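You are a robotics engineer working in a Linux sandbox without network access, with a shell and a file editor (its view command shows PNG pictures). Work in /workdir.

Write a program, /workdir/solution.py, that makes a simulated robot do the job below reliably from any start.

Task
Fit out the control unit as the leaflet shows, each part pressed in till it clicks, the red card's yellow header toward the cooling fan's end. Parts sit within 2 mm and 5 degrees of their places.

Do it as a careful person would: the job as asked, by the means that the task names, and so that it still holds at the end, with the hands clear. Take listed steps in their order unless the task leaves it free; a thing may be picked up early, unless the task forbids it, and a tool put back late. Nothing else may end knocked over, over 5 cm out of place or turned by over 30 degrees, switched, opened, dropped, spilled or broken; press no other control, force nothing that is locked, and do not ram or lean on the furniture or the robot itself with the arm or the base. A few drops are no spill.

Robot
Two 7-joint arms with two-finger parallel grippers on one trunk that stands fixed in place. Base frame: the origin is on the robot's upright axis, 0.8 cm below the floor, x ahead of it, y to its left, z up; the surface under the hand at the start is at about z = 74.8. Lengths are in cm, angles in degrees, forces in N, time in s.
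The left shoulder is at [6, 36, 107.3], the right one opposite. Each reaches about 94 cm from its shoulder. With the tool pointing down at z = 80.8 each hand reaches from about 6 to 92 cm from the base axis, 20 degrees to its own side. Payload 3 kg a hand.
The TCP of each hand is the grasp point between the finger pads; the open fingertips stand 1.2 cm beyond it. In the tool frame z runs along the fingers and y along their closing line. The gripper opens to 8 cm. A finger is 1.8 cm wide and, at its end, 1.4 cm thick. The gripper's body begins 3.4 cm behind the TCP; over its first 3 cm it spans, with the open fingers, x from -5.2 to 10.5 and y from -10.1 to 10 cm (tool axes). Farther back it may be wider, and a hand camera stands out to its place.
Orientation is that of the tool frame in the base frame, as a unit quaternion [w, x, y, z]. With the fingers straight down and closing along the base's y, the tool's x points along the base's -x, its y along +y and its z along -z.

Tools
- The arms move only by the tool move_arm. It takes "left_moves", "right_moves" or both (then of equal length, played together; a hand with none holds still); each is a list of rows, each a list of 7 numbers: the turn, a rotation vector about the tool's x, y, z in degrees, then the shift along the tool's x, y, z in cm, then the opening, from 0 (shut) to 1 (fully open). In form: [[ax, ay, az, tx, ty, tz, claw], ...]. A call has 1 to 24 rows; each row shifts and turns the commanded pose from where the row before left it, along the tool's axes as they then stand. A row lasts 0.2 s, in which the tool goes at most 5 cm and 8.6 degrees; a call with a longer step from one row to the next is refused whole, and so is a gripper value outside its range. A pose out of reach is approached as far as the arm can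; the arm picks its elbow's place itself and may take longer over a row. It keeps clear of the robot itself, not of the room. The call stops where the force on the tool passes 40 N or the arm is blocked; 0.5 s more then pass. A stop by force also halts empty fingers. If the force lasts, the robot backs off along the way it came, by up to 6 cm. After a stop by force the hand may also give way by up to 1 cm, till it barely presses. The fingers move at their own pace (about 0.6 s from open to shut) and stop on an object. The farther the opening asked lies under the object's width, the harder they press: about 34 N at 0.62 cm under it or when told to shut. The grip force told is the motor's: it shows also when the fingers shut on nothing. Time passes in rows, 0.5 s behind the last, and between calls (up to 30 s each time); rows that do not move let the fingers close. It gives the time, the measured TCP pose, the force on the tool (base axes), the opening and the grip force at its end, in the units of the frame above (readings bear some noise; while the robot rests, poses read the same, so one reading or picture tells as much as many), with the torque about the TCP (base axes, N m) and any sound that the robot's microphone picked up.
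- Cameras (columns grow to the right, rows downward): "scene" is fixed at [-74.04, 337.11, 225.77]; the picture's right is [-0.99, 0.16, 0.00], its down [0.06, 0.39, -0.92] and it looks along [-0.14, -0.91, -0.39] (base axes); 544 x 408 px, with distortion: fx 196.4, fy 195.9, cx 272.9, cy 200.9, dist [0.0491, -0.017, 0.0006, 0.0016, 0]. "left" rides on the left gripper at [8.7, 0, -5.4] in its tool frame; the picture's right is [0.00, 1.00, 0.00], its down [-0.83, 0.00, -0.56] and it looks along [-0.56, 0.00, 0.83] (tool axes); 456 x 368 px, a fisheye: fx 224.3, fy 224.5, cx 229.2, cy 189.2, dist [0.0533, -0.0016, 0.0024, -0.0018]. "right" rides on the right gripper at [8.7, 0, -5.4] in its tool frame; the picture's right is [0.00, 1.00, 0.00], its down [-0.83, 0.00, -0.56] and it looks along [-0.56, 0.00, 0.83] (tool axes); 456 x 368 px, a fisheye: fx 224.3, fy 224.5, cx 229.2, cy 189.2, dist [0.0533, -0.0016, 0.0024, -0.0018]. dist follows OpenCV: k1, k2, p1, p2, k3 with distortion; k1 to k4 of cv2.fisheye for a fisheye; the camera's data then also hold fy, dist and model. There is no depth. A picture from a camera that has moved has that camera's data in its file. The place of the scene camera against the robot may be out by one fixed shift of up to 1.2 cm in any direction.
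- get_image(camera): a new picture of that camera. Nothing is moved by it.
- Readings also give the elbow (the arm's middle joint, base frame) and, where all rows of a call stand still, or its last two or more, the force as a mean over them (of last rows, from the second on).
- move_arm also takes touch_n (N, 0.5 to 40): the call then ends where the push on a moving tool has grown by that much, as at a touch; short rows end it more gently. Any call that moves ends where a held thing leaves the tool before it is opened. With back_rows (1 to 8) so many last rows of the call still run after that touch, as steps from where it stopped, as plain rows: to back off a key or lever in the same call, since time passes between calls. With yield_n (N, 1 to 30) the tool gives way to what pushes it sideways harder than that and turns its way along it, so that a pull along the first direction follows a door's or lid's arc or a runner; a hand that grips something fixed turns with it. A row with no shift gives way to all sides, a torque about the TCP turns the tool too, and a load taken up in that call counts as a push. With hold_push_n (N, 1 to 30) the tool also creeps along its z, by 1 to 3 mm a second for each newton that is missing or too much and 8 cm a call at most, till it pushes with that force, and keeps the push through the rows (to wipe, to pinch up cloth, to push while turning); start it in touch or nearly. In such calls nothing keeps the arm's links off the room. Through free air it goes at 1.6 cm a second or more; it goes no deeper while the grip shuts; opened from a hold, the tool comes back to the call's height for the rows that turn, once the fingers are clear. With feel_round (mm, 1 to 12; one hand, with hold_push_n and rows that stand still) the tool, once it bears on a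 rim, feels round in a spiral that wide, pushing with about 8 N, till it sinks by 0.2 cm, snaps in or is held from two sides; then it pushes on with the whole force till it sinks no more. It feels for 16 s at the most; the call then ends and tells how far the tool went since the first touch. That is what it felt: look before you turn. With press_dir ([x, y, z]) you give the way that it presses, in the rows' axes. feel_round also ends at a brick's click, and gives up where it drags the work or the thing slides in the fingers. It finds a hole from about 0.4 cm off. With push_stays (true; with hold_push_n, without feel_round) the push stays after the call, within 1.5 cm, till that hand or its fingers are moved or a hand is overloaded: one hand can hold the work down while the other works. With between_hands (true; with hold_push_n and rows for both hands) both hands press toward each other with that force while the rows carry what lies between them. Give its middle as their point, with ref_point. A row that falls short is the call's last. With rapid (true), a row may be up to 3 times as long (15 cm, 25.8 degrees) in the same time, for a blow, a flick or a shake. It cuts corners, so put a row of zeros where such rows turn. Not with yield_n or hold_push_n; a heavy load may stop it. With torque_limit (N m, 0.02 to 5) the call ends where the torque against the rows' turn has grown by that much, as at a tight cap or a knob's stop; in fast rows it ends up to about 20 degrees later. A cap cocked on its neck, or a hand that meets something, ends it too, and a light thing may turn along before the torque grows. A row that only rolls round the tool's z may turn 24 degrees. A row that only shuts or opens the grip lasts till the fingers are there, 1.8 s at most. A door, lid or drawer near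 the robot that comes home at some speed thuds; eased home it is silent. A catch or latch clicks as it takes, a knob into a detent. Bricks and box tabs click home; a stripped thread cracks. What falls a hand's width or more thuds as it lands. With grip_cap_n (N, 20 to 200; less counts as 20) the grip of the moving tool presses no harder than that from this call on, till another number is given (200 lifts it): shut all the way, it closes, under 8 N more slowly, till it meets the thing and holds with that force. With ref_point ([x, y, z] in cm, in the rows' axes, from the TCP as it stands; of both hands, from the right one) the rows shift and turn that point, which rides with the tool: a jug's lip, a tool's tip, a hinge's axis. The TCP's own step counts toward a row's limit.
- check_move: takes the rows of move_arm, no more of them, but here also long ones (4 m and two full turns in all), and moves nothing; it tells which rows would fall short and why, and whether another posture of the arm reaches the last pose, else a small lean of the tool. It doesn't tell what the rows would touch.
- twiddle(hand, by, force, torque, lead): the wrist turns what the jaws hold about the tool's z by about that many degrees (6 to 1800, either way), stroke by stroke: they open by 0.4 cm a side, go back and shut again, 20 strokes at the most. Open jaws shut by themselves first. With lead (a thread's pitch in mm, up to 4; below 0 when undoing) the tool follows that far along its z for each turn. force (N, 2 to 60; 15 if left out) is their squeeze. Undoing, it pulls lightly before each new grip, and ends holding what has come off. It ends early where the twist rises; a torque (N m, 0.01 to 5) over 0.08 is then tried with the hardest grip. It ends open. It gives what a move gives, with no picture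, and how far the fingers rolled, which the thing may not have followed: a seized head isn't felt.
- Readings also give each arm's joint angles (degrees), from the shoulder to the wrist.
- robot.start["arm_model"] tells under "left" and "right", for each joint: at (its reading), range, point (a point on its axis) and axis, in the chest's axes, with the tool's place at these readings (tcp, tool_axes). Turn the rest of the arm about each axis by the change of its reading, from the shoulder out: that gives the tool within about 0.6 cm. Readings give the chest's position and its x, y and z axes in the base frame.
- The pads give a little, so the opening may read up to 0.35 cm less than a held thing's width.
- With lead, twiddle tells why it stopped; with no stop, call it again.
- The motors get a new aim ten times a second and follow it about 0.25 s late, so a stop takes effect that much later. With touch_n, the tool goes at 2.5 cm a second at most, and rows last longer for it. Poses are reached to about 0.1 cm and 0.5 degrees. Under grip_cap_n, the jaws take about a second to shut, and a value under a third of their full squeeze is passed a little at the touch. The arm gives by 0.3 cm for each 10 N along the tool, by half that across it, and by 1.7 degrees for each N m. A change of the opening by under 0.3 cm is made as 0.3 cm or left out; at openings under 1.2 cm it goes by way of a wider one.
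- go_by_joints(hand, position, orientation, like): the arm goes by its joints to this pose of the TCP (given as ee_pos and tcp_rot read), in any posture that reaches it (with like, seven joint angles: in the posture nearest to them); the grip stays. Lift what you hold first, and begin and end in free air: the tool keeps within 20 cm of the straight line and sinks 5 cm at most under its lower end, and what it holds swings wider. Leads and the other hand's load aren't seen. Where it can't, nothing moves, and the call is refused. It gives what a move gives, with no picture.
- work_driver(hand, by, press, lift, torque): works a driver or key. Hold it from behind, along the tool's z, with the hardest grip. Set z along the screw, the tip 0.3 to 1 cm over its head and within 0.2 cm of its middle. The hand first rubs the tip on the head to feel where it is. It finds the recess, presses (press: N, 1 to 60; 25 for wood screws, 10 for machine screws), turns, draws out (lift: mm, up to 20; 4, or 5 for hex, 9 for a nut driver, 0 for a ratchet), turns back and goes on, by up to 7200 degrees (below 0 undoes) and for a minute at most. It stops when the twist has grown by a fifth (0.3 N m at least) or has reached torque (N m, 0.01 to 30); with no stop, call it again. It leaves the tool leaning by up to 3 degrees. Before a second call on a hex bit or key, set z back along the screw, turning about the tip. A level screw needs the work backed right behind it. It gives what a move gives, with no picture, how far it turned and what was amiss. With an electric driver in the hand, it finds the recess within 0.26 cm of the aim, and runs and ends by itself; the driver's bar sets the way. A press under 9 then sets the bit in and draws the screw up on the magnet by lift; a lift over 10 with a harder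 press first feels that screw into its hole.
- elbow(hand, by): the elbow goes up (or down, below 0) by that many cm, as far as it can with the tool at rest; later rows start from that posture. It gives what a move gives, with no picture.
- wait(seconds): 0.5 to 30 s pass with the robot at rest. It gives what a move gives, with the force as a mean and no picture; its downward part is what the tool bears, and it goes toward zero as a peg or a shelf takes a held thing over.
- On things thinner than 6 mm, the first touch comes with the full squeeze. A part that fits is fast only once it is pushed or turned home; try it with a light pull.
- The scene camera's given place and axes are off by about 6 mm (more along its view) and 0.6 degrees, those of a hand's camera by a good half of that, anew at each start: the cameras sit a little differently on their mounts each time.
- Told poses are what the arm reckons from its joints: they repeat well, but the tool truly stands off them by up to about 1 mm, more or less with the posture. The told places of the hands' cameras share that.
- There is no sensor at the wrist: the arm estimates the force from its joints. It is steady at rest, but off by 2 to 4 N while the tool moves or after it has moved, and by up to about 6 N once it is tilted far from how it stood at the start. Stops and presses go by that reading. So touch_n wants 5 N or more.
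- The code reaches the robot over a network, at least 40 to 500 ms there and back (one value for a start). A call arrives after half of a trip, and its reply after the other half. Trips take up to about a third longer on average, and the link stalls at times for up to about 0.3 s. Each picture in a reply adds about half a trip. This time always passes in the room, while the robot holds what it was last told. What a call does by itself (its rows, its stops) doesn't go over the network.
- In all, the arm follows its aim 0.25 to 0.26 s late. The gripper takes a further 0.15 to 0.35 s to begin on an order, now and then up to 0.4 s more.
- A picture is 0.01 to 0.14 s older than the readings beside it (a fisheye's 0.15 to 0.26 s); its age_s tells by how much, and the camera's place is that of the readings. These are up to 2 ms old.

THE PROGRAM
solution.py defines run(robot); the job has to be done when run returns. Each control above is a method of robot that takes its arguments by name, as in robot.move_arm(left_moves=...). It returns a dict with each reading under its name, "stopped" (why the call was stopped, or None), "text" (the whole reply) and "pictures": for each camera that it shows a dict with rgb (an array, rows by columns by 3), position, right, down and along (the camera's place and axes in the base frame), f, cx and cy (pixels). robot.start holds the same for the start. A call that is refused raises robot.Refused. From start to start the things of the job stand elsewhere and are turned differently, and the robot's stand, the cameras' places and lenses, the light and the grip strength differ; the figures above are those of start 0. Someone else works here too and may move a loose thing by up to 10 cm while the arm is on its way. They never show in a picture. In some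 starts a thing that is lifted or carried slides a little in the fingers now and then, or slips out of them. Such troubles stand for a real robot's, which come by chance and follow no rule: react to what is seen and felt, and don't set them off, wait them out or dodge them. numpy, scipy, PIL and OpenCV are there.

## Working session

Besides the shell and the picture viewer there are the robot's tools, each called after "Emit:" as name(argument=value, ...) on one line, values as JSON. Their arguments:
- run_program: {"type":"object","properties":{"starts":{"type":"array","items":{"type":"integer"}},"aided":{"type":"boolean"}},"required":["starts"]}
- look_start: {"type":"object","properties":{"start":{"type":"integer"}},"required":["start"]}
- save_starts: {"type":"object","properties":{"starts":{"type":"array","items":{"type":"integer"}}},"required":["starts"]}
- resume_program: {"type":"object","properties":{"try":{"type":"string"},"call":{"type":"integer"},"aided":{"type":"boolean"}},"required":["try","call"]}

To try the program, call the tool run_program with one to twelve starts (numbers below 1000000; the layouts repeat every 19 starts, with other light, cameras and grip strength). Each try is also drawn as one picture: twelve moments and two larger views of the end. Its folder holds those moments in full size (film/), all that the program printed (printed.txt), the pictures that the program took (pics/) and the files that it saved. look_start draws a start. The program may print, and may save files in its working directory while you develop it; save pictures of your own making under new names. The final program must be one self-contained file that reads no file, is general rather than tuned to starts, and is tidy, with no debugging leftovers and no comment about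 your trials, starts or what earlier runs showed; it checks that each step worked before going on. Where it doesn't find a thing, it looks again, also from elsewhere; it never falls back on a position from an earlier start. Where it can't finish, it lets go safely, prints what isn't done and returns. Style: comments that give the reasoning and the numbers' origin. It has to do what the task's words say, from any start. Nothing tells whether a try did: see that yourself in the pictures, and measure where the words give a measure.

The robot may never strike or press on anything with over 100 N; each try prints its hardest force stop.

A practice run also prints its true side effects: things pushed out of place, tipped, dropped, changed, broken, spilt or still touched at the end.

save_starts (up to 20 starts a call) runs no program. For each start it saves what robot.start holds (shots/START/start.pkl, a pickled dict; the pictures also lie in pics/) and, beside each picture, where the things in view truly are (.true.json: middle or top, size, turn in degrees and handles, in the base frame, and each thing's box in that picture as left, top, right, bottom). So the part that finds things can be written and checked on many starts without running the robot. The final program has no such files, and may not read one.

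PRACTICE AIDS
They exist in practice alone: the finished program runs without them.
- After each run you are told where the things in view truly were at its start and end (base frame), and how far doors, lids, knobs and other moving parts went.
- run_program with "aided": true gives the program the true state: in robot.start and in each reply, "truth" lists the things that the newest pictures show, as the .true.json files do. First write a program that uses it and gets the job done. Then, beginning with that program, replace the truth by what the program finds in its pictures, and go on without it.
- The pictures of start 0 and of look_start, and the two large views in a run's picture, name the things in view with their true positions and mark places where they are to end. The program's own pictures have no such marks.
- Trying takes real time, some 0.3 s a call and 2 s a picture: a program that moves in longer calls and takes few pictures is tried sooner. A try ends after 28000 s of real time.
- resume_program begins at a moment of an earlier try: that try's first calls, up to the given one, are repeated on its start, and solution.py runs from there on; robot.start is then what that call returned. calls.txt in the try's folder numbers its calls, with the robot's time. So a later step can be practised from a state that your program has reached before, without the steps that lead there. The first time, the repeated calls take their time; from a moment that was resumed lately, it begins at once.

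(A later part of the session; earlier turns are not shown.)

```bash
cd /workdir && cat src/45_* src/50_* src/55_*
```

```text
# -------------------------------------------------- fitting outlines to edges

@dataclass
class Edges:
    """Points of a model's outline (its frame, scale 1), and the picture's edges found for them."""
    view: View
    points: np.ndarray
    pixels: np.ndarray
    normals: np.ndarray
    sought: int

    def misses(self, pose, scale, camera=None):
        return ((self.view.pixels(place(pose, scale * self.points), camera) - self.pixels) * self.normals).sum(1)


def outline(view, solid, pose, scale):
    """Points about 3 pixels apart on a solid's outline as the camera sees it, with steps outward and along it."""
    eye = place(inverse(pose), view.eye) / scale
    vertices = solid.shrunk(solid.bevel).vertices(1.0)
    rays = (vertices - eye) @ frame(Z + 0.3 * X, solid.middle - eye)[:3, :3]
    ring = vertices[cv2.convexHull(np.float32(rays[:, :2] / np.maximum(rays[:, 2:], 0.1)), returnPoints=False)[:, 0]]
    spacing = 3 * np.linalg.norm(rays, axis=1).mean() / view.focal[0]
    points, steps = [], []
    for a, b in zip(ring, np.roll(ring, -1, 0)):
        length = np.linalg.norm(b - a)
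        count = int(np.clip(length / spacing, 1, 30))
        keep_off = min(0.08 / (length + 1e-6), 0.5)  # blur rounds the corners
        outward = unit(np.cross(b - a, a - eye))
        along = keep_off + (1 - 2 * keep_off) * (np.arange(count)[:, None] + 0.5) / count
        points.append(a + (b - a) * along + solid.bevel * outward)
        steps.append(np.tile([0.02 * outward, 0.02 * unit(b - a)], (count, 1, 1)))
    return np.vstack(points), *np.vstack(steps).transpose(1, 0, 2)


def visible_outlines(view, solids, pose, scale, blockers):
    """For each solid: its colour, its outline's visible points, their pixels and the outward normals there."""
    own = boxes_of(solids, scale).at(pose)
    for i, solid in enumerate(solids):
        points, outward, along = outline(view, solid, pose, scale)
        world = place(pose, scale * np.array([points, points + along, points - outward]))
        # The model's other solids hide a point if they are well in front of it, or behind it in the same colour.
        others, rays = np.arange(len(solids)) != i, unit(world[0] - view.eye)
        alike = others & [s.colour == solid.colour for s in solids]
        seen = (view.sees(world[0], blockers) & ~own[others].hide(view.eye, world[0] - 0.3 * rays)
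                & ~own[alike].grown(-0.05).hide(view.eye, world[0] + 2 * rays))
        seen &= rays[:, 2] < -0.25  # flatter rays pass over the bench, and the room is full of other edges
        if seen.any():
            pixels, along, inside = view.pixels(world[:, seen])
            normals = unit(along - pixels)[:, ::-1] * (1, -1)
            yield solid.colour, points[seen], pixels, normals * np.sign(((pixels - inside) * normals).sum(1))[:, None]


def find_edges(view, solids, pose, scale, reach, blockers):
    """Look across the outline, so many pixels to each side, for where the solid's colour ends."""
    offsets = np.arange(-reach - 2, reach + 2.1, 0.5)
    found, sought = [(np.zeros((0, 3)), np.zeros((0, 2)), np.zeros((0, 2)))], 0
    for colour, points, pixels, normals in visible_outlines(view, solids, pose, scale, blockers):
        across = pixels[:, None] + offsets[:, None] * normals[:, None]
        beside = normals[:, None, ::-1] * (1, -1)
        likeness = view.likeness(colour)
        if colour == "green":  # against the circuit board only its brightness tells
            likeness = 0.5 * likeness + 0.7 * view.likeness("bright green")
        profile, colours = (np.mean([view.sample(image, across + k * beside) for k in (-1, 0, 1)], 0) for image in (likeness, view.rgb))
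        fall = -2 * gaussian_filter1d(profile, 1.3, axis=1, order=1)  # per pixel
        left, middle, right = fall[:, :-2], fall[:, 1:-1], fall[:, 2:]
        peaks = middle * (middle >= left) * (middle > right) * (abs(offsets[1:-1]) <= reach)
        rows, best = np.arange(len(points)), (peaks * np.exp(-0.5 * (offsets[1:-1] / (1.2 * reach)) ** 2)).argmax(1)
        offset = offsets[1 + best]
        # A part's likeness is not linear in the colours, which shifts its edges; the colours tell just where they lie.
        change = gaussian_filter1d(profile[..., None] if colour in BOARD_CONTRASTS else colours, 1.0, axis=1, order=1)
        for _ in range(3):
            near = np.exp(-0.5 * ((offsets - offset[:, None]) / 1.3) ** 2)
            step = np.einsum("nm,nmc->nc", near, change)
            weights = near * np.maximum(np.einsum("nmc,nc->nm", change, step), 0) ** 2 + 1e-9 * near
            offset = weights @ offsets / weights.sum(1)
        strong = peaks[rows, best] > 0.05  # a full step, blurred over 3 pixels, gives 0.3
        found.append((points[strong], (pixels + offset[:, None] * normals)[strong], normals[strong]))
        sought += len(points)
    return Edges(view, *map(np.vstack, zip(*found)), sought)


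def agreement(edges, pose, scale):
    """The share of the visible outline that has an edge within a pixel."""
    return sum((abs(e.misses(pose, scale)) < 1).sum() for e in edges) / max(sum(e.sought for e in edges), 20)


def softened(misses, width):
    """Misses that count less and less beyond this width (Cauchy's loss), as they are likely to be other edges."""
    return np.sign(misses) * width * np.sqrt(np.log1p((misses / width) ** 2))


def fit_pose(views, solids, scale, pose, leeway, reaches, blockers=Boxes()):
    """Move a model till its outline lies on the pictures' edges; gives the pose and the agreement.

    The leeway holds directions of shift and turn in the model's frame, each as long as it is uncertain.
    """
    start, x = pose, np.zeros(len(leeway))
    for reach in reaches:
        edges = [find_edges(view, solids, pose, scale, reach, blockers) for view in views]

        def misses(x):
            off = np.concatenate([e.misses(start @ nudge(x @ leeway), scale) for e in edges])
            # The 15 or so points along an edge are off together, by about 0.3 pixels.
            return np.r_[softened(off, reach / 3), 0.3 * np.sqrt(15) * x]

        x = least_squares(misses, x, max_nfev=12).x
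        pose = start @ nudge(x @ leeway)
    return pose, agreement(edges, pose, scale)


def calibrate(views, pose, scale, reaches):
    """Fit the board's pose and scale and both cameras' mounts to pictures of the board.

    Gives the pose, the scale and the worst picture's agreement, which is low if the board was moved meanwhile.
    """
    arms = list(dict.fromkeys(view.arm for view in views))
    doubt = np.array([0.25, 0.25, 0.5, 0.4, 0.4, 0.4])  # of a mount, from the data sheet
    for reach in reaches:
        edges = [find_edges(view, LANDMARKS, pose, scale, reach, Boxes()) for view in views]

        def unpack(x):
            return pose @ nudge([*x[:3], 0, 0, x[3]]), x[4], dict(zip(arms, x[5:].reshape(-1, 6)))

        def misses(x):
            board, size, mounts = unpack(x)
            mounted = {arm: nudge(mount) for arm, mount in mounts.items()}
            return np.concatenate([e.misses(board, size, e.view.told @ mounted[e.view.arm]) for e in edges]
                                  + [np.tile(mount / doubt / 4, 40) for mount in mounts.values()])

        x = np.concatenate([[0, 0, 0, 0, scale], *(arm.mount for arm in arms)])
        pose, scale, mounts = unpack(least_squares(misses, x, loss="cauchy", f_scale=reach / 3, x_scale="jac", max_nfev=10).x)
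        for arm in arms:
            arm.mount = mounts[arm]
    return pose, scale, min(agreement([e], pose, scale) for e in edges if e.sought > 50)


def leeway_along(axes, shifts, turns):
    """A leeway of so many cm along and degrees about the rows of axes; zeros are left out."""
    amounts = np.r_[shifts, turns]
    return (np.diag(amounts) @ np.kron(np.eye(2), axes))[amounts > 0]


# ---------------------------------------------------------- the bench, coarse

BENCH_GUESS = 74.3  # the data sheet's height, good to about a centimetre; the board gives the true one
TALL = 10  # the cartons and spools that stand about are lower than this
CELL = 0.5
GRID = np.stack(np.meshgrid(np.arange(15, 125, CELL), np.arange(-90, 90, CELL), indexing="ij"), -1)


def lattice(centre, reach, cell):
    """Points so far apart in a block that reaches this far from its centre along each axis."""
    return centre + np.stack(np.meshgrid(*(np.arange(-r, r + cell / 2, cell) for r in reach), indexing="ij"), -1)


def grid_at(height):
    return np.dstack([GRID, np.full(GRID.shape[:2], height)])


def cells_of(points):
    """The grid's indices for these points."""
    cells = np.clip(np.round((points[..., :2] - GRID[0, 0]) / CELL), 0, np.array(GRID.shape[:2]) - 1)
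    return tuple(np.moveaxis(cells.astype(int), -1, 0))


def learn_palette(arm, views):
    """The bench's colour in this camera: the commonest colour in front of the robot."""
    points = grid_at(BENCH_GUESS)[60:130:2, 90:270:2].reshape(-1, 3)
    colours = np.vstack([v.sample(v.rgb, v.pixels(points[v.sees(points)])) for v in views if v.arm is arm])
    colour = np.median(colours, 0)
    for tolerance in (0.15, 0.08, 0.05):
        relative = colours / colour
        even = np.ptp(relative, axis=1) < tolerance * relative.mean(1)
        colour = np.median(colours[even], 0)
    arm.palette = colour.astype(np.float32)


def map_of(views, colour, height):
    """How many pictures show this colour at each grid point, and how many show the point at all."""
    points = grid_at(height).reshape(-1, 3)
    hits, looks = np.zeros((2, len(points)))
    for view in views:
        near = np.flatnonzero(np.linalg.norm(points - view.eye, axis=1) < 62)
        for chunk in np.array_split(near[view.sees(points[near])], 4):
            looks[chunk] += 1
            hits[chunk] += view.sample(view.likeness(colour), view.pixels(points[chunk])) > 0.5
    return hits.reshape(GRID.shape[:2]), looks.reshape(GRID.shape[:2])


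def disc(diameter):
    return cv2.getStructuringElement(cv2.MORPH_ELLIPSE, (int(diameter) // 2 * 2 + 1,) * 2)


def patches(mask, least):
    """The cells of each patch of a grid mask that is at least so wide, largest first; small holes don't count."""
    mask = cv2.medianBlur(mask.astype(np.uint8), 5)
    count, labels = cv2.connectedComponents(cv2.morphologyEx(mask, cv2.MORPH_OPEN, disc(least / CELL)))
    return sorted((GRID[labels == i] for i in range(1, count)), key=len, reverse=True)


def rectangle_round(points, height):
    """The smallest rectangle round the points: its pose, with x along the long side, and its size."""
    centre, size, angle = cv2.minAreaRect(np.float32(points))
    return shift(*centre, height) @ turn(Z * (angle + 90 * (size[1] > size[0]))), sorted(size, reverse=True)


def spot_board(views, height, scales):
    """The board's rough pose and scale: where its pattern of black and green sockets, with bench all round, fits the maps best."""
    maps = np.float32(np.dstack([hits / np.maximum(looks, 1) for hits, looks in
                                 (map_of(views, colour, height) for colour in ("bench", "black", "green"))]))
    window = lattice(0, (22, 22, 0), CELL)[:, :, 0, :2]

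    def area(solids, margin=0.0):
        """The cells that these solids cover, with weights that add up to one."""
        inside = np.any([(abs(window - s.middle[:2]) < np.divide(s.size[:2], 2) + margin).all(-1) for s in solids], 0)
        return inside / inside.sum()

    black, green = (area([s for s in SOCKETS if s.family == family]) for family in ("black", "green"))
    pattern = np.float32(np.dstack([4 * (area([CHASSIS], 2) - area([CHASSIS], 0.5)), black - area([CHASSIS]), (green - black) / 2]))
    matches = []
    for yaw, scale in itertools.product(range(0, 360, 3), scales):
        turned = cv2.warpAffine(pattern, cv2.getRotationMatrix2D((22 / CELL,) * 2, yaw, scale), pattern.shape[:2])
        _, score, _, corner = cv2.minMaxLoc(cv2.matchTemplate(maps, turned, cv2.TM_CCORR))
        matches.append((score / scale ** 2, corner, yaw, scale))
    score, corner, yaw, scale = max(matches)
    print("   spot", round(score, 2), yaw, scale)  # DEV
    if score < 0.9:  # a flawless match would give 2.2
        raise Trouble("the board is not in sight")
    return shift(*GRID[corner[::-1]] + 22, height) @ turn(Z * yaw), scale


def leaflet_box(cells, height):
    """The leaflet's stand, from the patch that it hides: it rises from the patch's front edge and leans back."""
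    def front_length(pose):
        depth = cells @ pose[:2, 0]
        return (depth < np.percentile(depth, 0.5) + 1.5).sum()

    facing = max((turn(Z * angle) for angle in range(-45, 46)), key=front_length)
    depth, across = (cells @ facing[:2, :2]).T
    front = np.percentile(depth, 0.5) - CELL
    across = across[depth < front + 5]
    # It is 30 cm long and leans by 34 degrees; 30 degrees keep on the safe side.
    return Boxes.spanning([(0, 15, across.min() - 1, across.max() + 1, -10, 32)]).at(facing @ shift(front, 0, height) @ turn(Y * 30))


# ------------------------------------------------------------ the loose parts

@dataclass(eq=False)
class Thing:
    """Something loose on the bench; of no kind if it is not one of the parts."""
    kind: Kind
    pose: np.ndarray
    boxes: Boxes   # in its own frame
    misfits: dict  # for each kind that it might be, how badly its outlines fit, in pixels
    views: list = None  # the close pictures of it
    top_known: bool = False


@dataclass(eq=False)
class Blob:
    """A patch of one colour in a picture, with its outline cast on the surface under it."""
    view: View
    colour: str
    shadow: np.ndarray
    cut: np.ndarray  # where that outline runs along a known thing, which may hide more of it
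    area: float
    pixel: float   # cm to a pixel there
    yellow: bool
    middle: np.ndarray


BEARINGS = np.array([(np.cos(a), np.sin(a)) for a in np.arange(24) * np.pi / 12])


def floor_in(view, top, height):
    """The pixels beyond the bench's outline that show a pale floor, rather than a white part that juts out."""
    coarse = np.stack(np.meshgrid(*(np.arange(2.0, n, 4) for n in view.rgb.shape[1::-1])), -1)
    beyond = cv2.resize(1 - cv2.erode(top, disc(3))[cells_of(view.on_level(coarse, height))], view.rgb.shape[1::-1])
    pale = np.float32(beyond * (view.likeness("white") > 0.45))
    light = view.tints[0]
    share, total = (cv2.blur(image, (61, 61)) for image in (pale, pale * light))
    return (beyond > 0) & (share > 0.15) & (light * share < np.maximum(1.15 * total, 1.1 * share))


def find_blobs(view, scene):
    """The patches of the parts' colours in a picture that are not on the control unit or the clutter."""
    blobs, height = [], scene.height
    known = (scene.clutter + scene.unit_boxes()).grown(0.3)
    for colour in ("warm", "blue", "green", "black", "white"):
        mask = (view.likeness(colour) > 0.45).astype(np.uint8)
        if colour == "white":  # the blurred rim of a warm thing passes for white
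            mask &= 1 - cv2.dilate((view.likeness("warm") > 0.45).astype(np.uint8), disc(5))
            mask[floor_in(view, scene.top, height)] = 0
            # The leaflet and the chassis are white too, and a part may lie right beside them.
            pale = (scene.clutter + scene.unit_boxes()[:1]).grown(0.1)
            mask[mask > 0] = ~pale.hide(view.eye, view.on_level(np.argwhere(mask)[:, ::-1], height))
        if colour == "green":  # the wire entries nearly cut a terminal block in two
            mask = cv2.morphologyEx(mask, cv2.MORPH_CLOSE, disc(3))
        mask = cv2.morphologyEx(mask, cv2.MORPH_OPEN, disc(3))
        for contour in cv2.findContours(mask, cv2.RETR_EXTERNAL, cv2.CHAIN_APPROX_NONE)[0]:
            shadow = view.on_level(contour[:, 0].astype(float), height)
            area = cv2.contourArea(np.float32(shadow[:, :2]))
            if len(contour) >= 14 and (5 if colour == "black" else 0.8) < area < 150:
                inside = cv2.drawContours(np.zeros_like(mask), [contour], 0, 1, -1) & mask
                _, warmth, greenness = (np.median(tint[inside > 0]) for tint in view.tints)
                ray = shadow.mean(0) - view.eye
                middle = shadow.mean(0) + 0.8 * ray / ray[2]  # the parts' middles are some 0.8 cm up
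                blobs.append(Blob(view, colour, shadow, known.hide(view.eye, shadow), area, np.linalg.norm(ray) / view.focal[0],
                                  greenness > -0.1 * warmth, middle[:2]))
    # The card's can and chips and the fan's hub are not things of their own.
    hosts = [(b, cv2.convexHull(np.float32(b.shadow[:, :2]))) for b in blobs if b.colour in ("warm", "black")]
    return [b for b in blobs if b.cut.mean() < 0.5 and not any(
        host is not b and cv2.pointPolygonTest(hull, b.shadow.mean(0)[:2].tolist(), False) > 0 for host, hull in hosts)]


def resting_poses(kind):
    """How a part can lie, with how unusual that is: on its broadest face it is steadiest."""
    if kind is CARD:  # on its rest, or slipped half off it
        tilts = [t for t in itertools.product(range(-28, 29, 7), repeat=2) if np.hypot(*t) < 32]
        return [(turn((*tilt, 0)), 0.0) for tilt in tilts]
    faces = {0: turn(Y * 90), 1: turn(X * 90), 2: np.eye(4)}
    axes = (0, 2) if kind in (PILLAR, FAN) else (0, 1, 2)
    return [(faces[axis], 0.0 if axis == np.argmin(kind.size) else 0.35) for axis in axes]


def match_outlines(kind, blobs, height, scale):
    """The pose in which a part of this kind casts the blobs' outlines best, and the misfit in pixels.

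    Outlines are compared by their extents in 24 directions, for each way to lie and each 4 degrees of turn.
    """
    rounding = blobs[0].pixel + 0.04  # blur and bevels take off the corners
    solids = [s for s in kind.solids if s.family == blobs[0].colour]
    vertices = np.vstack([s.shrunk(rounding / scale).vertices(scale) for s in solids])
    faces, oddness = zip(*resting_poses(kind))
    yaws = np.array([turn(Z * yaw) for yaw in range(0, 360 if kind in (PILLAR, CARD) else 180, 4)])
    poses = (yaws[:, None] @ np.array(faces)).reshape(-1, 4, 4)
    turned = vertices @ poses[:, :3, :3].transpose(0, 2, 1)
    extents = turned[..., :2] @ BEARINGS.T
    poses[:, 2, 3] = resting = height - boxes_of(kind.solids, scale).at(poses).lowest()
    poses[:, :2, 3] = np.mean([b.middle for b in blobs], 0)
    unknowns = 3 if kind is CARD else 2  # only the card's height is not given by the bench
    for _ in range(3):
        misses, slopes = [], []
        for blob in blobs:
            eye, weight = blob.view.eye, 1 / (blob.pixel + 0.03)
            offset = poses[:, :3, 3] - eye
            spread = (height - eye[2]) / (offset[:, 2:] + turned[..., 2])
            cast = (spread[..., None] * (extents + (offset[:, :2] @ BEARINGS.T)[:, None])).max(1)
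            seen = (blob.shadow - eye)[:, :2] @ BEARINGS.T
            miss = seen.max(0) + 0.5 * blob.pixel - cast - rounding * spread.mean()
            miss = np.where(blob.cut[seen.argmax(0)], np.maximum(miss, 0.3 * miss), miss)
            misses.append(weight * (miss - np.clip(miss.mean(1, keepdims=True), -0.4 * blob.pixel, 0.4 * blob.pixel)))
            slopes.append(weight * np.dstack([spread.mean(1)[:, None, None] * BEARINGS, -cast / offset[:, 2:]])[..., :unknowns])
        J, transposed = np.hstack(slopes), np.hstack(slopes).transpose(0, 2, 1)
        poses[:, :unknowns, 3] += np.clip(np.linalg.solve(transposed @ J, transposed @ np.hstack(misses)[..., None])[..., 0], -1.5, 1.5)
    # A picture that shows only a piece of the thing must not spoil the others' verdict.
    misfit = np.minimum(np.sqrt(np.square(misses).mean(2)), 4).mean(0) + np.tile(oddness, len(yaws))
    misfit += np.maximum(resting - poses[:, 2, 3] - 0.5, 0)  # nothing is sunk into the bench
    return poses[misfit.argmin()], misfit.min()


def make_things(blobs, height, scale):
    """Group the blobs of several pictures by place and colour, and tell what each group is."""
    groups = []
    for blob in sorted(blobs, key=lambda b: b.pixel * (1 + 3 * b.cut.mean())):
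        home = [g for g in groups if g[0].colour == blob.colour and np.linalg.norm(g[0].middle - blob.middle) < 1.8]
        if not home:
            groups.append([blob])
        elif len(home[0]) < 4 and all(b.view is not blob.view for b in home[0]):
            home[0].append(blob)
    things = []
    for group in groups:
        if len(group) == 1 and group[0].cut.any():
            continue
        colour, yellow = group[0].colour, np.mean([b.yellow for b in group]) > 0.5
        kinds = [k for k in KINDS if k.colour == colour and k is not CARD]
        if colour == "warm":  # the card measures 57 square cm; half of that will do, as it may lie aslant
            kinds = [ORANGE_RELAY, YELLOW_FUSE if yellow else RED_FUSE] + [CARD] * int(group[0].area > 28)
        matches = {kind: match_outlines(kind, group, height, scale) for kind in kinds}
        misfits = {kind: misfit for kind, (_, misfit) in matches.items()}
        kind = min(kinds, key=misfits.get)
        if misfits[kind] < 2.2:
            things.append(Thing(kind, matches[kind][0], boxes_of(kind.solids, scale), misfits))
        else:  # the card's rest, which is white and 1.2 cm high, parts that touch, or something as big as a spool
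            pose, size = rectangle_round(group[0].shadow[:, :2], height)
            top = TALL if colour != "white" and size[1] > 7 else 1.2 * scale
            things.append(Thing(None, pose, Boxes([np.eye(4)], [(size[0] / 2, size[1] / 2, top)]), misfits))
    return things
```

```bash
cd /workdir && cat src/57_* src/60_* src/70_* src/75_*
```

```text
# ------------------------------------------------------- which end is the top

def marks_of(kind):
    """What tells a part's top: a tone, spots that have it, spots that don't, and the way their face looks."""
    def spots(xs, ys, zs):
        return np.array(list(itertools.product(xs, ys, zs)), float)

    x, y, z = np.array(kind.size) / 2
    if kind.ways:  # wire entries on both sides, above the middle
        entries = 0.762 * (np.arange(kind.ways) - (kind.ways - 1) / 2)
        return [("dark", spots(entries, [side * y], (0.4, 0.5, 0.6)), spots(entries, [side * y], (-0.5, -0.2)), side * Y)
                for side in (-1, 1)]
    if kind is PILLAR:  # the pin, which shows from all round, but not from an end
        return [("white", spots([0], [0], (1.5, 1.6, 1.7)), spots([0], [0], (-1.6, -1.7, -1.8)), None)]
    if kind is CARD:  # the yellow header, against the chips at the other end
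        return [("pale", spots([3], (-1, 0, 1), [0.3]), spots([-3], (-1, 0, 1), [-0.5]), Z)]
    if kind is FAN:  # the hub
        return [("pale", spots((-0.2, 0.2), (-0.2, 0.2), [z]), spots((-0.9, 0.9), (-0.9, 0.9), [z]), Z)]
    across = np.linspace(-0.55, 0.55, 7) * x  # the rating, printed across the top
    return [("dark" if kind.colour in ("white", "yellow") else "pale",
             spots(across, (-0.12, 0, 0.12), [z]), spots(across, (-0.7, -0.55, 0.55, 0.7), [z]), Z)]


def facing_marks(kind, pose, scale, eye):
    """The marks that face the eye, with their spots in the base frame."""
    for tone, marked, plain, normal in marks_of(kind):
        toward = unit(eye - place(pose, scale * marked.mean(0))) @ pose[:3, :3]
        if abs(toward[2]) < 0.5 if normal is None else toward @ normal > 0.33:
            yield tone, place(pose, scale * marked), place(pose, scale * plain)


def mark_strengths(kind, pose, scale, view, blockers):
    """How clearly the picture shows each of the marks that this pose puts in its view.

    In this measure a blank face gives 0.05 at the most and the faintest print 0.15.
    """
    return [np.subtract(*(view.sample(view.likeness(tone), view.pixels(p)).mean() for p in (marked, plain)))
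            for tone, marked, plain in facing_marks(kind, pose, scale, view.eye)
            if view.sees(np.vstack([marked, plain]), blockers).all()]


def lookalike_poses(kind, pose):
    """The poses that differ in how the part would go into its socket, but hardly in its outline."""
    if kind is CARD:
        return [pose, pose @ turn(Z * 180)]
    if kind is PILLAR and abs(pose[2, 2]) > 0.9:  # it cannot stand on its pin
        return [pose]
    x, y, z = kind.size
    quarters = [turn(axis * 90) for axis, a, b in ((X, y, z), (Y, x, z)) if abs(a - b) < 0.3]
    return [pose @ quarter @ flip for quarter in [np.eye(4)] + quarters for flip in (np.eye(4), turn(X * 180))]


# ------------------------------------------------------ what stands where

WAYPOINTS = np.array(list(itertools.product(range(30, 85, 3), range(-54, 55, 3))), float)


class Scene:
    """What is known of the bench and all that is on it."""

    def __init__(self):
        self.board, self.scale = shift(0, 0, BENCH_GUESS + BOARD_HEIGHT), 1.0
        self.outline = None      # of the bench's top
        self.top = None          # the grid's cells within it
        self.clutter = Boxes()   # the leaflet and the other big things
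        self.hazard = None       # for each cell, how bad it would be if a part fell there
        self.things = []
        self.fitted = []
        self.calibrated = False

    @property
    def height(self):
        return self.board[2, 3] - BOARD_HEIGHT * self.scale

    def inset(self, points):
        """How far the points lie inside the bench's outline."""
        return np.array([cv2.pointPolygonTest(self.outline, (float(p[0]), float(p[1])), True) for p in points])

    def fitted_boxes(self):
        """The fitted parts in the board's frame."""
        return sum((boxes_of(s.kind.solids, self.scale).at(seated_pose(s, self.scale)) for s in self.fitted), Boxes())

    def unit_boxes(self):
        """The control unit as it stands now."""
        return (boxes_of([CHASSIS, *SOCKETS, *CAPACITORS, *STUDS], self.scale) + self.fitted_boxes()).at(self.board)

    def coloured(self, family):
        """All known things that may show in this colour."""
        placed = ([((*CHASSIS_RIM, *SOCKETS, *CAPACITORS, *STUDS), self.board)]
                  + [(s.kind.solids, self.board @ seated_pose(s, self.scale)) for s in self.fitted]
                  + [(t.kind.solids, t.pose) for t in self.things if t.kind])
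        boxes = [boxes_of([s for s in solids if s.family == family], self.scale).at(pose) for solids, pose in placed]
        card_rest = [t.boxes.at(t.pose) for t in self.things if not t.kind and family == "white" and t.boxes.halves[0, 1] > 2]
        return sum(boxes + card_rest, self.clutter)

    def loose_boxes(self, but=None, parts_only=False):
        return sum((t.boxes.at(t.pose) for t in self.things if t is not but and (t.kind or not parts_only)), Boxes())

    def obstacles(self, but=None):
        return self.unit_boxes() + self.clutter + self.loose_boxes(but)

    def safest_ways(self, places):
        """For each place the hazard of carrying a part from there to the first one, and the next place on that way."""
        lengths = np.linalg.norm(places[:, None] - places, axis=2)
        a, b = np.nonzero(lengths < 14)
        legs = np.zeros_like(lengths)
        legs[a, b] = lengths[a, b] * self.hazard[cells_of(np.linspace(places[a], places[b], 8))].mean(0) + 0.1
        return dijkstra(legs, indices=0, return_predecessors=True)

    def map_bench(self, views):
        """Find the bench's outline, the big things that stand on it, and where a fallen part is hard to get back."""
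        bench, looks = map_of(views, "bench", self.height)
        self.outline = cv2.convexHull(np.float32(patches(bench > 0, 5)[0]))
        corners = np.int32((self.outline - GRID[0, 0]) / CELL)[..., ::-1].copy()
        self.top = cv2.fillConvexPoly(np.zeros(bench.shape, np.uint8), corners, 1)
        off_board = (abs(place(inverse(self.board), grid_at(0))[..., :2]) > np.array(CHASSIS.size[:2]) * self.scale / 2 + 1).any(-1)
        self.clutter = Boxes()
        for i, cells in enumerate(patches((self.top > 0) & off_board & (looks > 0) & (bench == 0), 7.5)):
            pose, size = rectangle_round(cells, self.height)
            if i == 0 and size[0] > 30:
                self.clutter += leaflet_box(cells, self.height)
            else:
                self.clutter += Boxes([pose], [(size[0] / 2, size[1] / 2, TALL)])
        cluttered = self.clutter.contain(grid_at(self.height + 2).reshape(-1, 3)).reshape(bench.shape)
        # A part bounces a few cm; one that goes over the bench's edge is lost for good.
        self.hazard = 1 + sum(weight * np.maximum(1 - CELL * cv2.distanceTransform(np.uint8(safe), cv2.DIST_L2, 3) / reach, 0)
                              for safe, weight, reach in ((self.top, 10, 10), (off_board, 6, 5), (~cluttered, 6, 8)))

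    def note(self, views):
        """Bring the list of loose things up to date with these pictures."""
        blockers = self.unit_boxes() + self.clutter

        def whole(blob):
            view, centre = blob.view, blob.shadow.mean(0)
            return (np.linalg.norm(centre[:2] - view.eye[:2]) < 1.25 * (view.eye[2] - self.height) and self.inset([centre])[0] > -1.5
                    and view.sees(blob.shadow + 2.5 * blob.pixel * unit(blob.shadow - centre)).all())

        def absent(thing):
            centre = thing.pose[None, :3, 3]
            return any(v.sees(centre, blockers)[0] and v.sample(v.likeness("bench"), v.pixels(centre))[0] > 0.7 for v in views
                       if np.linalg.norm(centre[0, :2] - v.eye[:2]) < 1.25 * (v.eye[2] - self.height))

        blobs = [blob for view in views for blob in find_blobs(view, self) if whole(blob)]
        seen = sorted(make_things(blobs, self.height, self.scale), key=lambda thing: thing.misfits.get(thing.kind, np.inf))
        # Two things cannot be in one place: the newer and better fitting one stands for both.
        earlier, self.things, chassis = self.things, [], blockers[:1].grown(-0.8)
        for thing in sorted(seen + earlier, key=lambda thing: not thing.kind):
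            on_bench = self.inset([thing.pose[:3, 3]])[0] > (-0.7 if thing.kind else 1)
            if on_bench and not absent(thing) and thing.boxes.at(thing.pose).gap(self.loose_boxes() + chassis) > -0.25:
                self.things.append(thing)


# ------------------------------------------------------- moving about the bench

# The fitted unit is 6.3 cm high at the most. Anything may have been moved since it was last seen, so hands
# and loads travel higher than that. They go lower only straight down, right after a look, feeling for a touch.
CEILING = 7.5
REACH = 74  # from a shoulder in the ground plan, for a hand that points down just over the ceiling
ROOM = 2.0  # the arm lags behind its aim and cuts corners, so it needs this much round it on its way


class Body:
    """Both arms, moved about the scene without touching it or each other."""

    def __init__(self, robot, scene):
        self.link, self.scene = Link(robot), scene
        self.arms = Arm(self.link, "left"), Arm(self.link, "right")

    def other(self, arm):
        return self.arms[arm is self.arms[0]]

    def clearance(self, boxes, poses, obstacles):
        """The room that these boxes have at each of the poses; just over the ceiling it is ROOM."""
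        boxes = boxes.at(poses)
        return np.minimum(boxes.gap(obstacles), boxes.lowest() - self.scene.height - CEILING + ROOM)

    def hover(self, boxes, poses):
        """The poses raised straight up till the boxes are over the ceiling."""
        poses = np.array(poses)
        poses[..., 2, 3] += np.maximum(self.scene.height + CEILING + 0.3 - boxes.at(poses).lowest(), 0)
        return poses

    def stand_off(self, boxes, tool):
        """From where the hand goes down to this pose: over the ceiling, and in its pads' plane, so that they pass a part that lies aslant."""
        up = Z - tool[2, 1] * tool[:3, 1]
        return shift(up / up[2] * (self.hover(boxes, raised(tool, 3)) - tool)[2, 3]) @ tool

    def rise(self, arm):
        goal = self.hover(arm.boxes(), arm.aim)
        for _ in range(3):  # the first move after a press falls short by as much as the arm gave under it
            if goal[2, 3] < arm.aim[2, 3] + 0.8 or arm.move(goal, step=2.5):
                return
        raise Trouble(f"the {arm.side} hand was stopped on its way up")

    def tracks(self, arm, goal):
        """Ground plans for the way to a goal: with a load over the open bench, then straight, then by the arm's mid range."""
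        start, end = arm.aim[:2, 3], goal[:2, 3]
        if arm.load:
            places = np.vstack([end, start, WAYPOINTS[np.linalg.norm(WAYPOINTS - arm.shoulder[:2], axis=1) < REACH]])
            following, path = self.scene.safest_ways(places)[1], [1]
            while path[-1]:
                path.append(max(following[path[-1]], 0))
            yield places[path]
        yield np.array([start, end])
        yield np.array([start, arm.shoulder[:2] + 0.7 * REACH * unit((start + end) / 2 - arm.shoulder[:2]), end])

    def way(self, arm, track, goal, joints):
        """Poses along a track that turn as the joints would turn the tool, and whether the arm reaches them all.

        Turning the short way round could run the wrist into its stop.
        """
        def postures(count):
            return np.linspace(arm.joints, joints, count)

        rough = arm.kinematics.forward(postures(13))[0]
        angle = 12 * max(distance(a, b)[1] for a, b in zip(rough, rough[1:]))
        run = np.r_[0, np.cumsum(np.linalg.norm(np.diff(track, axis=0), axis=1))]
        count = 2 + int(max(angle / 8, np.hypot(run[-1], goal[2, 3] - arm.aim[2, 3]) / 4.6))
        poses = arm.kinematics.forward(postures(count))[0]
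        poses[:, :2, 3] = np.transpose([np.interp(np.linspace(0, run[-1], count), run, line) for line in track.T])
        poses[:, 2, 3] = np.linspace(arm.aim[2, 3], goal[2, 3], count)
        poses[0], poses[-1] = arm.aim, goal
        return poses, arm.kinematics.follow(poses, postures(count))[1].all()

    def travel(self, arm, goal, meeting=False, opening=None):
        """Go to a pose in free air, as low as is safe. Unless they are to meet, the other hand makes room."""
        (joints,), (strain,) = arm.kinematics.solve(goal[None], room=1)
        if np.isinf(strain):
            raise Trouble(f"the {arm.side} hand cannot reach there")
        self.rise(arm)
        for track in self.tracks(arm, goal):
            poses, reached = self.way(arm, track, goal, joints)
            if reached:
                break
        other = self.other(arm)
        if not meeting and min(arm.sign * (track[1:, 1] - other.aim[1, 3])) < 38:
            self.park(other)
        if opening and not arm.load:
            arm.claw = min(opening / 8, 1.0)
        obstacles = self.scene.obstacles() + other.boxes().grown(1.0).at(other.aim)
        boxes = arm.boxes()
        room = min(ROOM, self.clearance(boxes, np.array([arm.aim, goal]), obstacles).min()) - 0.3
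        for level in self.scene.height + np.array([0, 12, 15, 19, 25, 32]):
            poses[:, 2, 3] = np.maximum(poses[:, 2, 3], level)
            if self.clearance(boxes, poses, obstacles).min() >= room:
                break
        else:
            raise Trouble(f"the {arm.side} hand finds no free way")
        if not arm.trace([*poses, goal]) and self.link.reply["stopped"]:
            raise Trouble(f"the {arm.side} hand was stopped on its way")
        # The arm picks its elbow's place itself; now and then that has to be put right, in which it may sink by 5 cm.
        cramped = arm.kinematics.strain(arm.joints) > strain + (4 if arm.load else 1.5)
        if cramped or (distance(arm.pose, goal) > (0.4, 2)).any():
            print("   swing", arm.side, bool(arm.load), reached, np.round(arm.joints), np.round(joints), np.round(distance(arm.pose, goal), 1))  # DEV
            arm.move(raised(arm.aim, 5))
            arm.swing(raised(goal, 5), joints)
            arm.move(goal)
        if (distance(arm.pose, goal) > (0.6, 3)).any():
            arm.kinematics.missed.append(goal)
            raise Trouble(f"the {arm.side} hand fell short")

    def park(self, arm):
        goal = shift(np.multiply(PARKED, (1, arm.sign, 1))) @ TOOL_DOWN
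        if distance(arm.aim, goal)[0] > 1:
            self.travel(arm, goal, meeting=True)

    def effort(self, arm, poses, boxes=padded_hand(8)):
        """What it takes to go to each pose: infinite where there is no room or it is out of reach."""
        cost = np.full(len(poses), np.inf)
        free = self.clearance(boxes, poses, self.scene.obstacles()) >= ROOM
        if free.any():
            joints, strain = arm.kinematics.solve(poses[free])
            cost[free] = strain + abs(joints - arm.joints).max(1) / 60
        return cost


# -------------------------------------------------------------------- looking

def overview(body, offset):
    """Eight pictures that cover the bench, from 38 cm above it, where the hands clear all that stands there."""
    views = []
    for x, tilt, y in ((44, 18, 14), (44, 18, -14), (58, 25, -14), (58, 25, 14)):
        goals = {arm: tool_for_camera((x - offset, y + offset + 28 * arm.sign, 112), tilt, 0) for arm in body.arms}
        if views:
            move_together(goals)
        else:
            for arm in body.arms:
                body.travel(arm, goals[arm], meeting=True, opening=8)
        views += [arm.look() for arm in body.arms]
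    return views


def tour_of_board(body, arm):
    """Six pictures of the board with the hand turned as differently as can be, to calibrate its camera."""
    centre = body.scene.board[:3, 3]
    poses = np.array([tool_for_camera(centre + 23 * place(turn(Z * heading) @ turn(-Y * (tilt - 10)), Z), tilt, heading)
                      for heading in range(0, 360, 20) for tilt in (4, 20, 36, 52)])
    cost = body.effort(arm, poses)
    poses, cost = poses[np.isfinite(cost)], cost[np.isfinite(cost)]
    if not len(poses):
        return []
    chosen = [poses[cost.argmin()]]
    for _ in range(5):
        # A tilt tells as much as a turn about the vertical that is twice as large.
        novelty = [min(np.linalg.norm((pose - c)[:3, :3] * [[1], [1], [2]]) for c in chosen) for pose in poses]
        chosen.append(poses[np.argmax(novelty - 0.05 * cost)])
    rolls = arm.kinematics.solve(np.array(chosen))[0][:, 6]
    views = []
    for i in np.argsort(rolls * np.sign(rolls.mean() - arm.joints[6])):
        body.travel(arm, chosen[i])
        views.append(arm.look())
    return views


def survey(body, offset):
    """Find the board, the bench and all that is on it. The first survey also calibrates the cameras."""
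    scene = body.scene
    views = overview(body, offset)
    if not scene.calibrated:
        for arm in body.arms:
            learn_palette(arm, views)
    board, scale = spot_board(views, scene.board[2, 3], [scene.scale] if scene.calibrated else np.arange(0.92, 1.1, 0.04))
    near = sorted(views, key=lambda view: np.linalg.norm(view.eye - board[:3, 3]))[:5]
    if scene.calibrated:
        level = leeway_along(np.eye(3), (1, 1, 0), (0, 0, 3))
        scene.board, agreed = fit_pose(near, LANDMARKS, scale, board, level, (6, 4, 2), scene.fitted_boxes().at(board))
    else:
        scene.board, scene.scale, _ = calibrate(near, board, scale, (6, 5, 4, 3))
        scene.map_bench(views)
        near += [view for arm in body.arms for view in tour_of_board(body, arm)]
        scene.board, scene.scale, agreed = calibrate(near, scene.board, scene.scale, (6, 4, 3, 2, 2))
    if agreed <= 0.4:
        raise Trouble("the pictures do not agree on the board's place")
    scene.calibrated, scene.things = True, [thing for thing in scene.things if thing.kind]
    scene.map_bench(views)
    scene.note(views)


def viewpoints(centre, far):
    """Tool poses that show a point from all round, 41 degrees off the vertical, and a cost for the other distance."""
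    ways = list(itertools.product((False, True), range(0, 360, 30), ((0, 22), (0, 37), (0, 54), (30, 54), (-30, 54))))
    poses = [tool_for_camera(centre + (1.4 if farther else 1) * place(turn(Z * bearing), (12.5, 0, 14.5)), tilt, bearing + 180 + aside)
             for farther, bearing, (aside, tilt) in ways]
    return np.array(poses), np.array([2.4 * (way[0] != far) for way in ways])


def next_look(body, thing, views, unseen=(), far=False):
    """Go where the thing is in full view, from a new side, with the most of these poses' marks facing the camera."""
    scene, centre = body.scene, thing.pose[:3, 3]
    poses, cost = viewpoints(centre, far or thing.kind is CARD)
    blockers = scene.obstacles(but=thing)
    corners = np.vstack([place(thing.pose, solid.vertices(scene.scale)) for solid in thing.kind.solids]) + 0.1 * Z
    for i, eye in enumerate((poses @ CAMERA)[:, :3, 3]):
        hidden = blockers.grown(0.1).hide(eye, corners)
        cost[i] += 2.5 * hidden.any() + 3 * hidden.mean()
        cost[i] -= 3 * min(2, sum(any(facing_marks(thing.kind, pose, scene.scale, eye)) for pose in unseen))
        cost[i] += sum(np.interp(unit(eye - centre) @ unit(view.eye - centre), (0.6, 0.95, 1), (0, 3, 12)) for view in views)
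    # The hand on the thing's side is the first choice, as it does not send the other away.
    costs = np.array([cost + body.effort(arm, poses) - np.clip(arm.sign * centre[1] / 15, -1.5, 1.5) for arm in body.arms])
    which, best = np.unravel_index(costs.argmin(), costs.shape)
    if np.isinf(costs.min()):
        raise Trouble(f"no hand gets near enough to see the {thing.kind.name}")
    body.travel(body.arms[which], poses[best], opening=8)
    return body.arms[which].look()


def look_round(body, kind, centre, count, far=False):
    """Pictures from all round a place where a part of this kind may be."""
    views = []
    for _ in range(count):
        views.append(next_look(body, Thing(kind, shift(centre), Boxes(), {}), views, far=far))
    return views


def refit(scene, thing, views, reaches):
    """Fit a lying thing's pose to the pictures' edges; gives the pose and the agreement."""
    lifted = thing.kind is CARD
    leeway = leeway_along(thing.pose[:3, :3], (0.5, 0.5, 0.3 * lifted), (4 * lifted, 4 * lifted, 6))
    return fit_pose(views, thing.kind.outlined, scene.scale, thing.pose, leeway, reaches, scene.obstacles(but=thing))


def top_evidence(scene, thing, views):
    """For each of the thing's lookalike poses, the mean strength of its marks; NaN if no picture could show them."""
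    blockers, table = scene.obstacles(but=thing), []
    for view in views:
        own = refit(scene, thing, [view], (4, 2))[0]  # the print is too small to be hit with another picture's error
        table.append([mark_strengths(thing.kind, pose, scene.scale, view, blockers) for pose in lookalike_poses(thing.kind, own)])
    return np.array([np.mean(sum(column, []) or np.nan) for column in zip(*table)])


def examine(body, thing):
    """Look at a thing from close by till it is clear that it is this part, and which end is its top."""
    scene, kind, views = body.scene, thing.kind, []
    unseen = lookalike_poses(kind, thing.pose)
    while len(views) < 5:
        views.append(next_look(body, thing, views, unseen))
        scene.note(views)
        same = [t for t in scene.things if t.kind is kind and np.linalg.norm(t.pose[:2, 3] - thing.pose[:2, 3]) < 1.5]
        if not same:
            return None
        thing = same[0]
        thing.pose, agreed = refit(scene, thing, views, (4, 2))
        poses, strengths = lookalike_poses(kind, thing.pose), top_evidence(scene, thing, views)
        unseen = [pose for pose, strength in zip(poses, strengths) if np.isnan(strength)]
        # An end that could not be seen counts for just more than a blank one.
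        ranks = np.argsort(np.nan_to_num(strengths, nan=0.07))
        thing.pose, thing.views = poses[ranks[-1]], views
        print("   examine", kind.name, np.round(strengths, 2), round(thing.misfits[kind], 2), round(agreed, 2))  # DEV
        clear = strengths[ranks[-1]] > (0.4 if kind in (PILLAR, CARD, FAN) else 0.11) or len(poses) == 1
        thing.top_known = clear or len(unseen) == 1 or strengths[ranks[-1]] > 0.07
        if clear and len(views) > (kind is CARD or agreed < 0.9):  # a tilt or a doubtful outline takes two pictures
            break
    return thing
```

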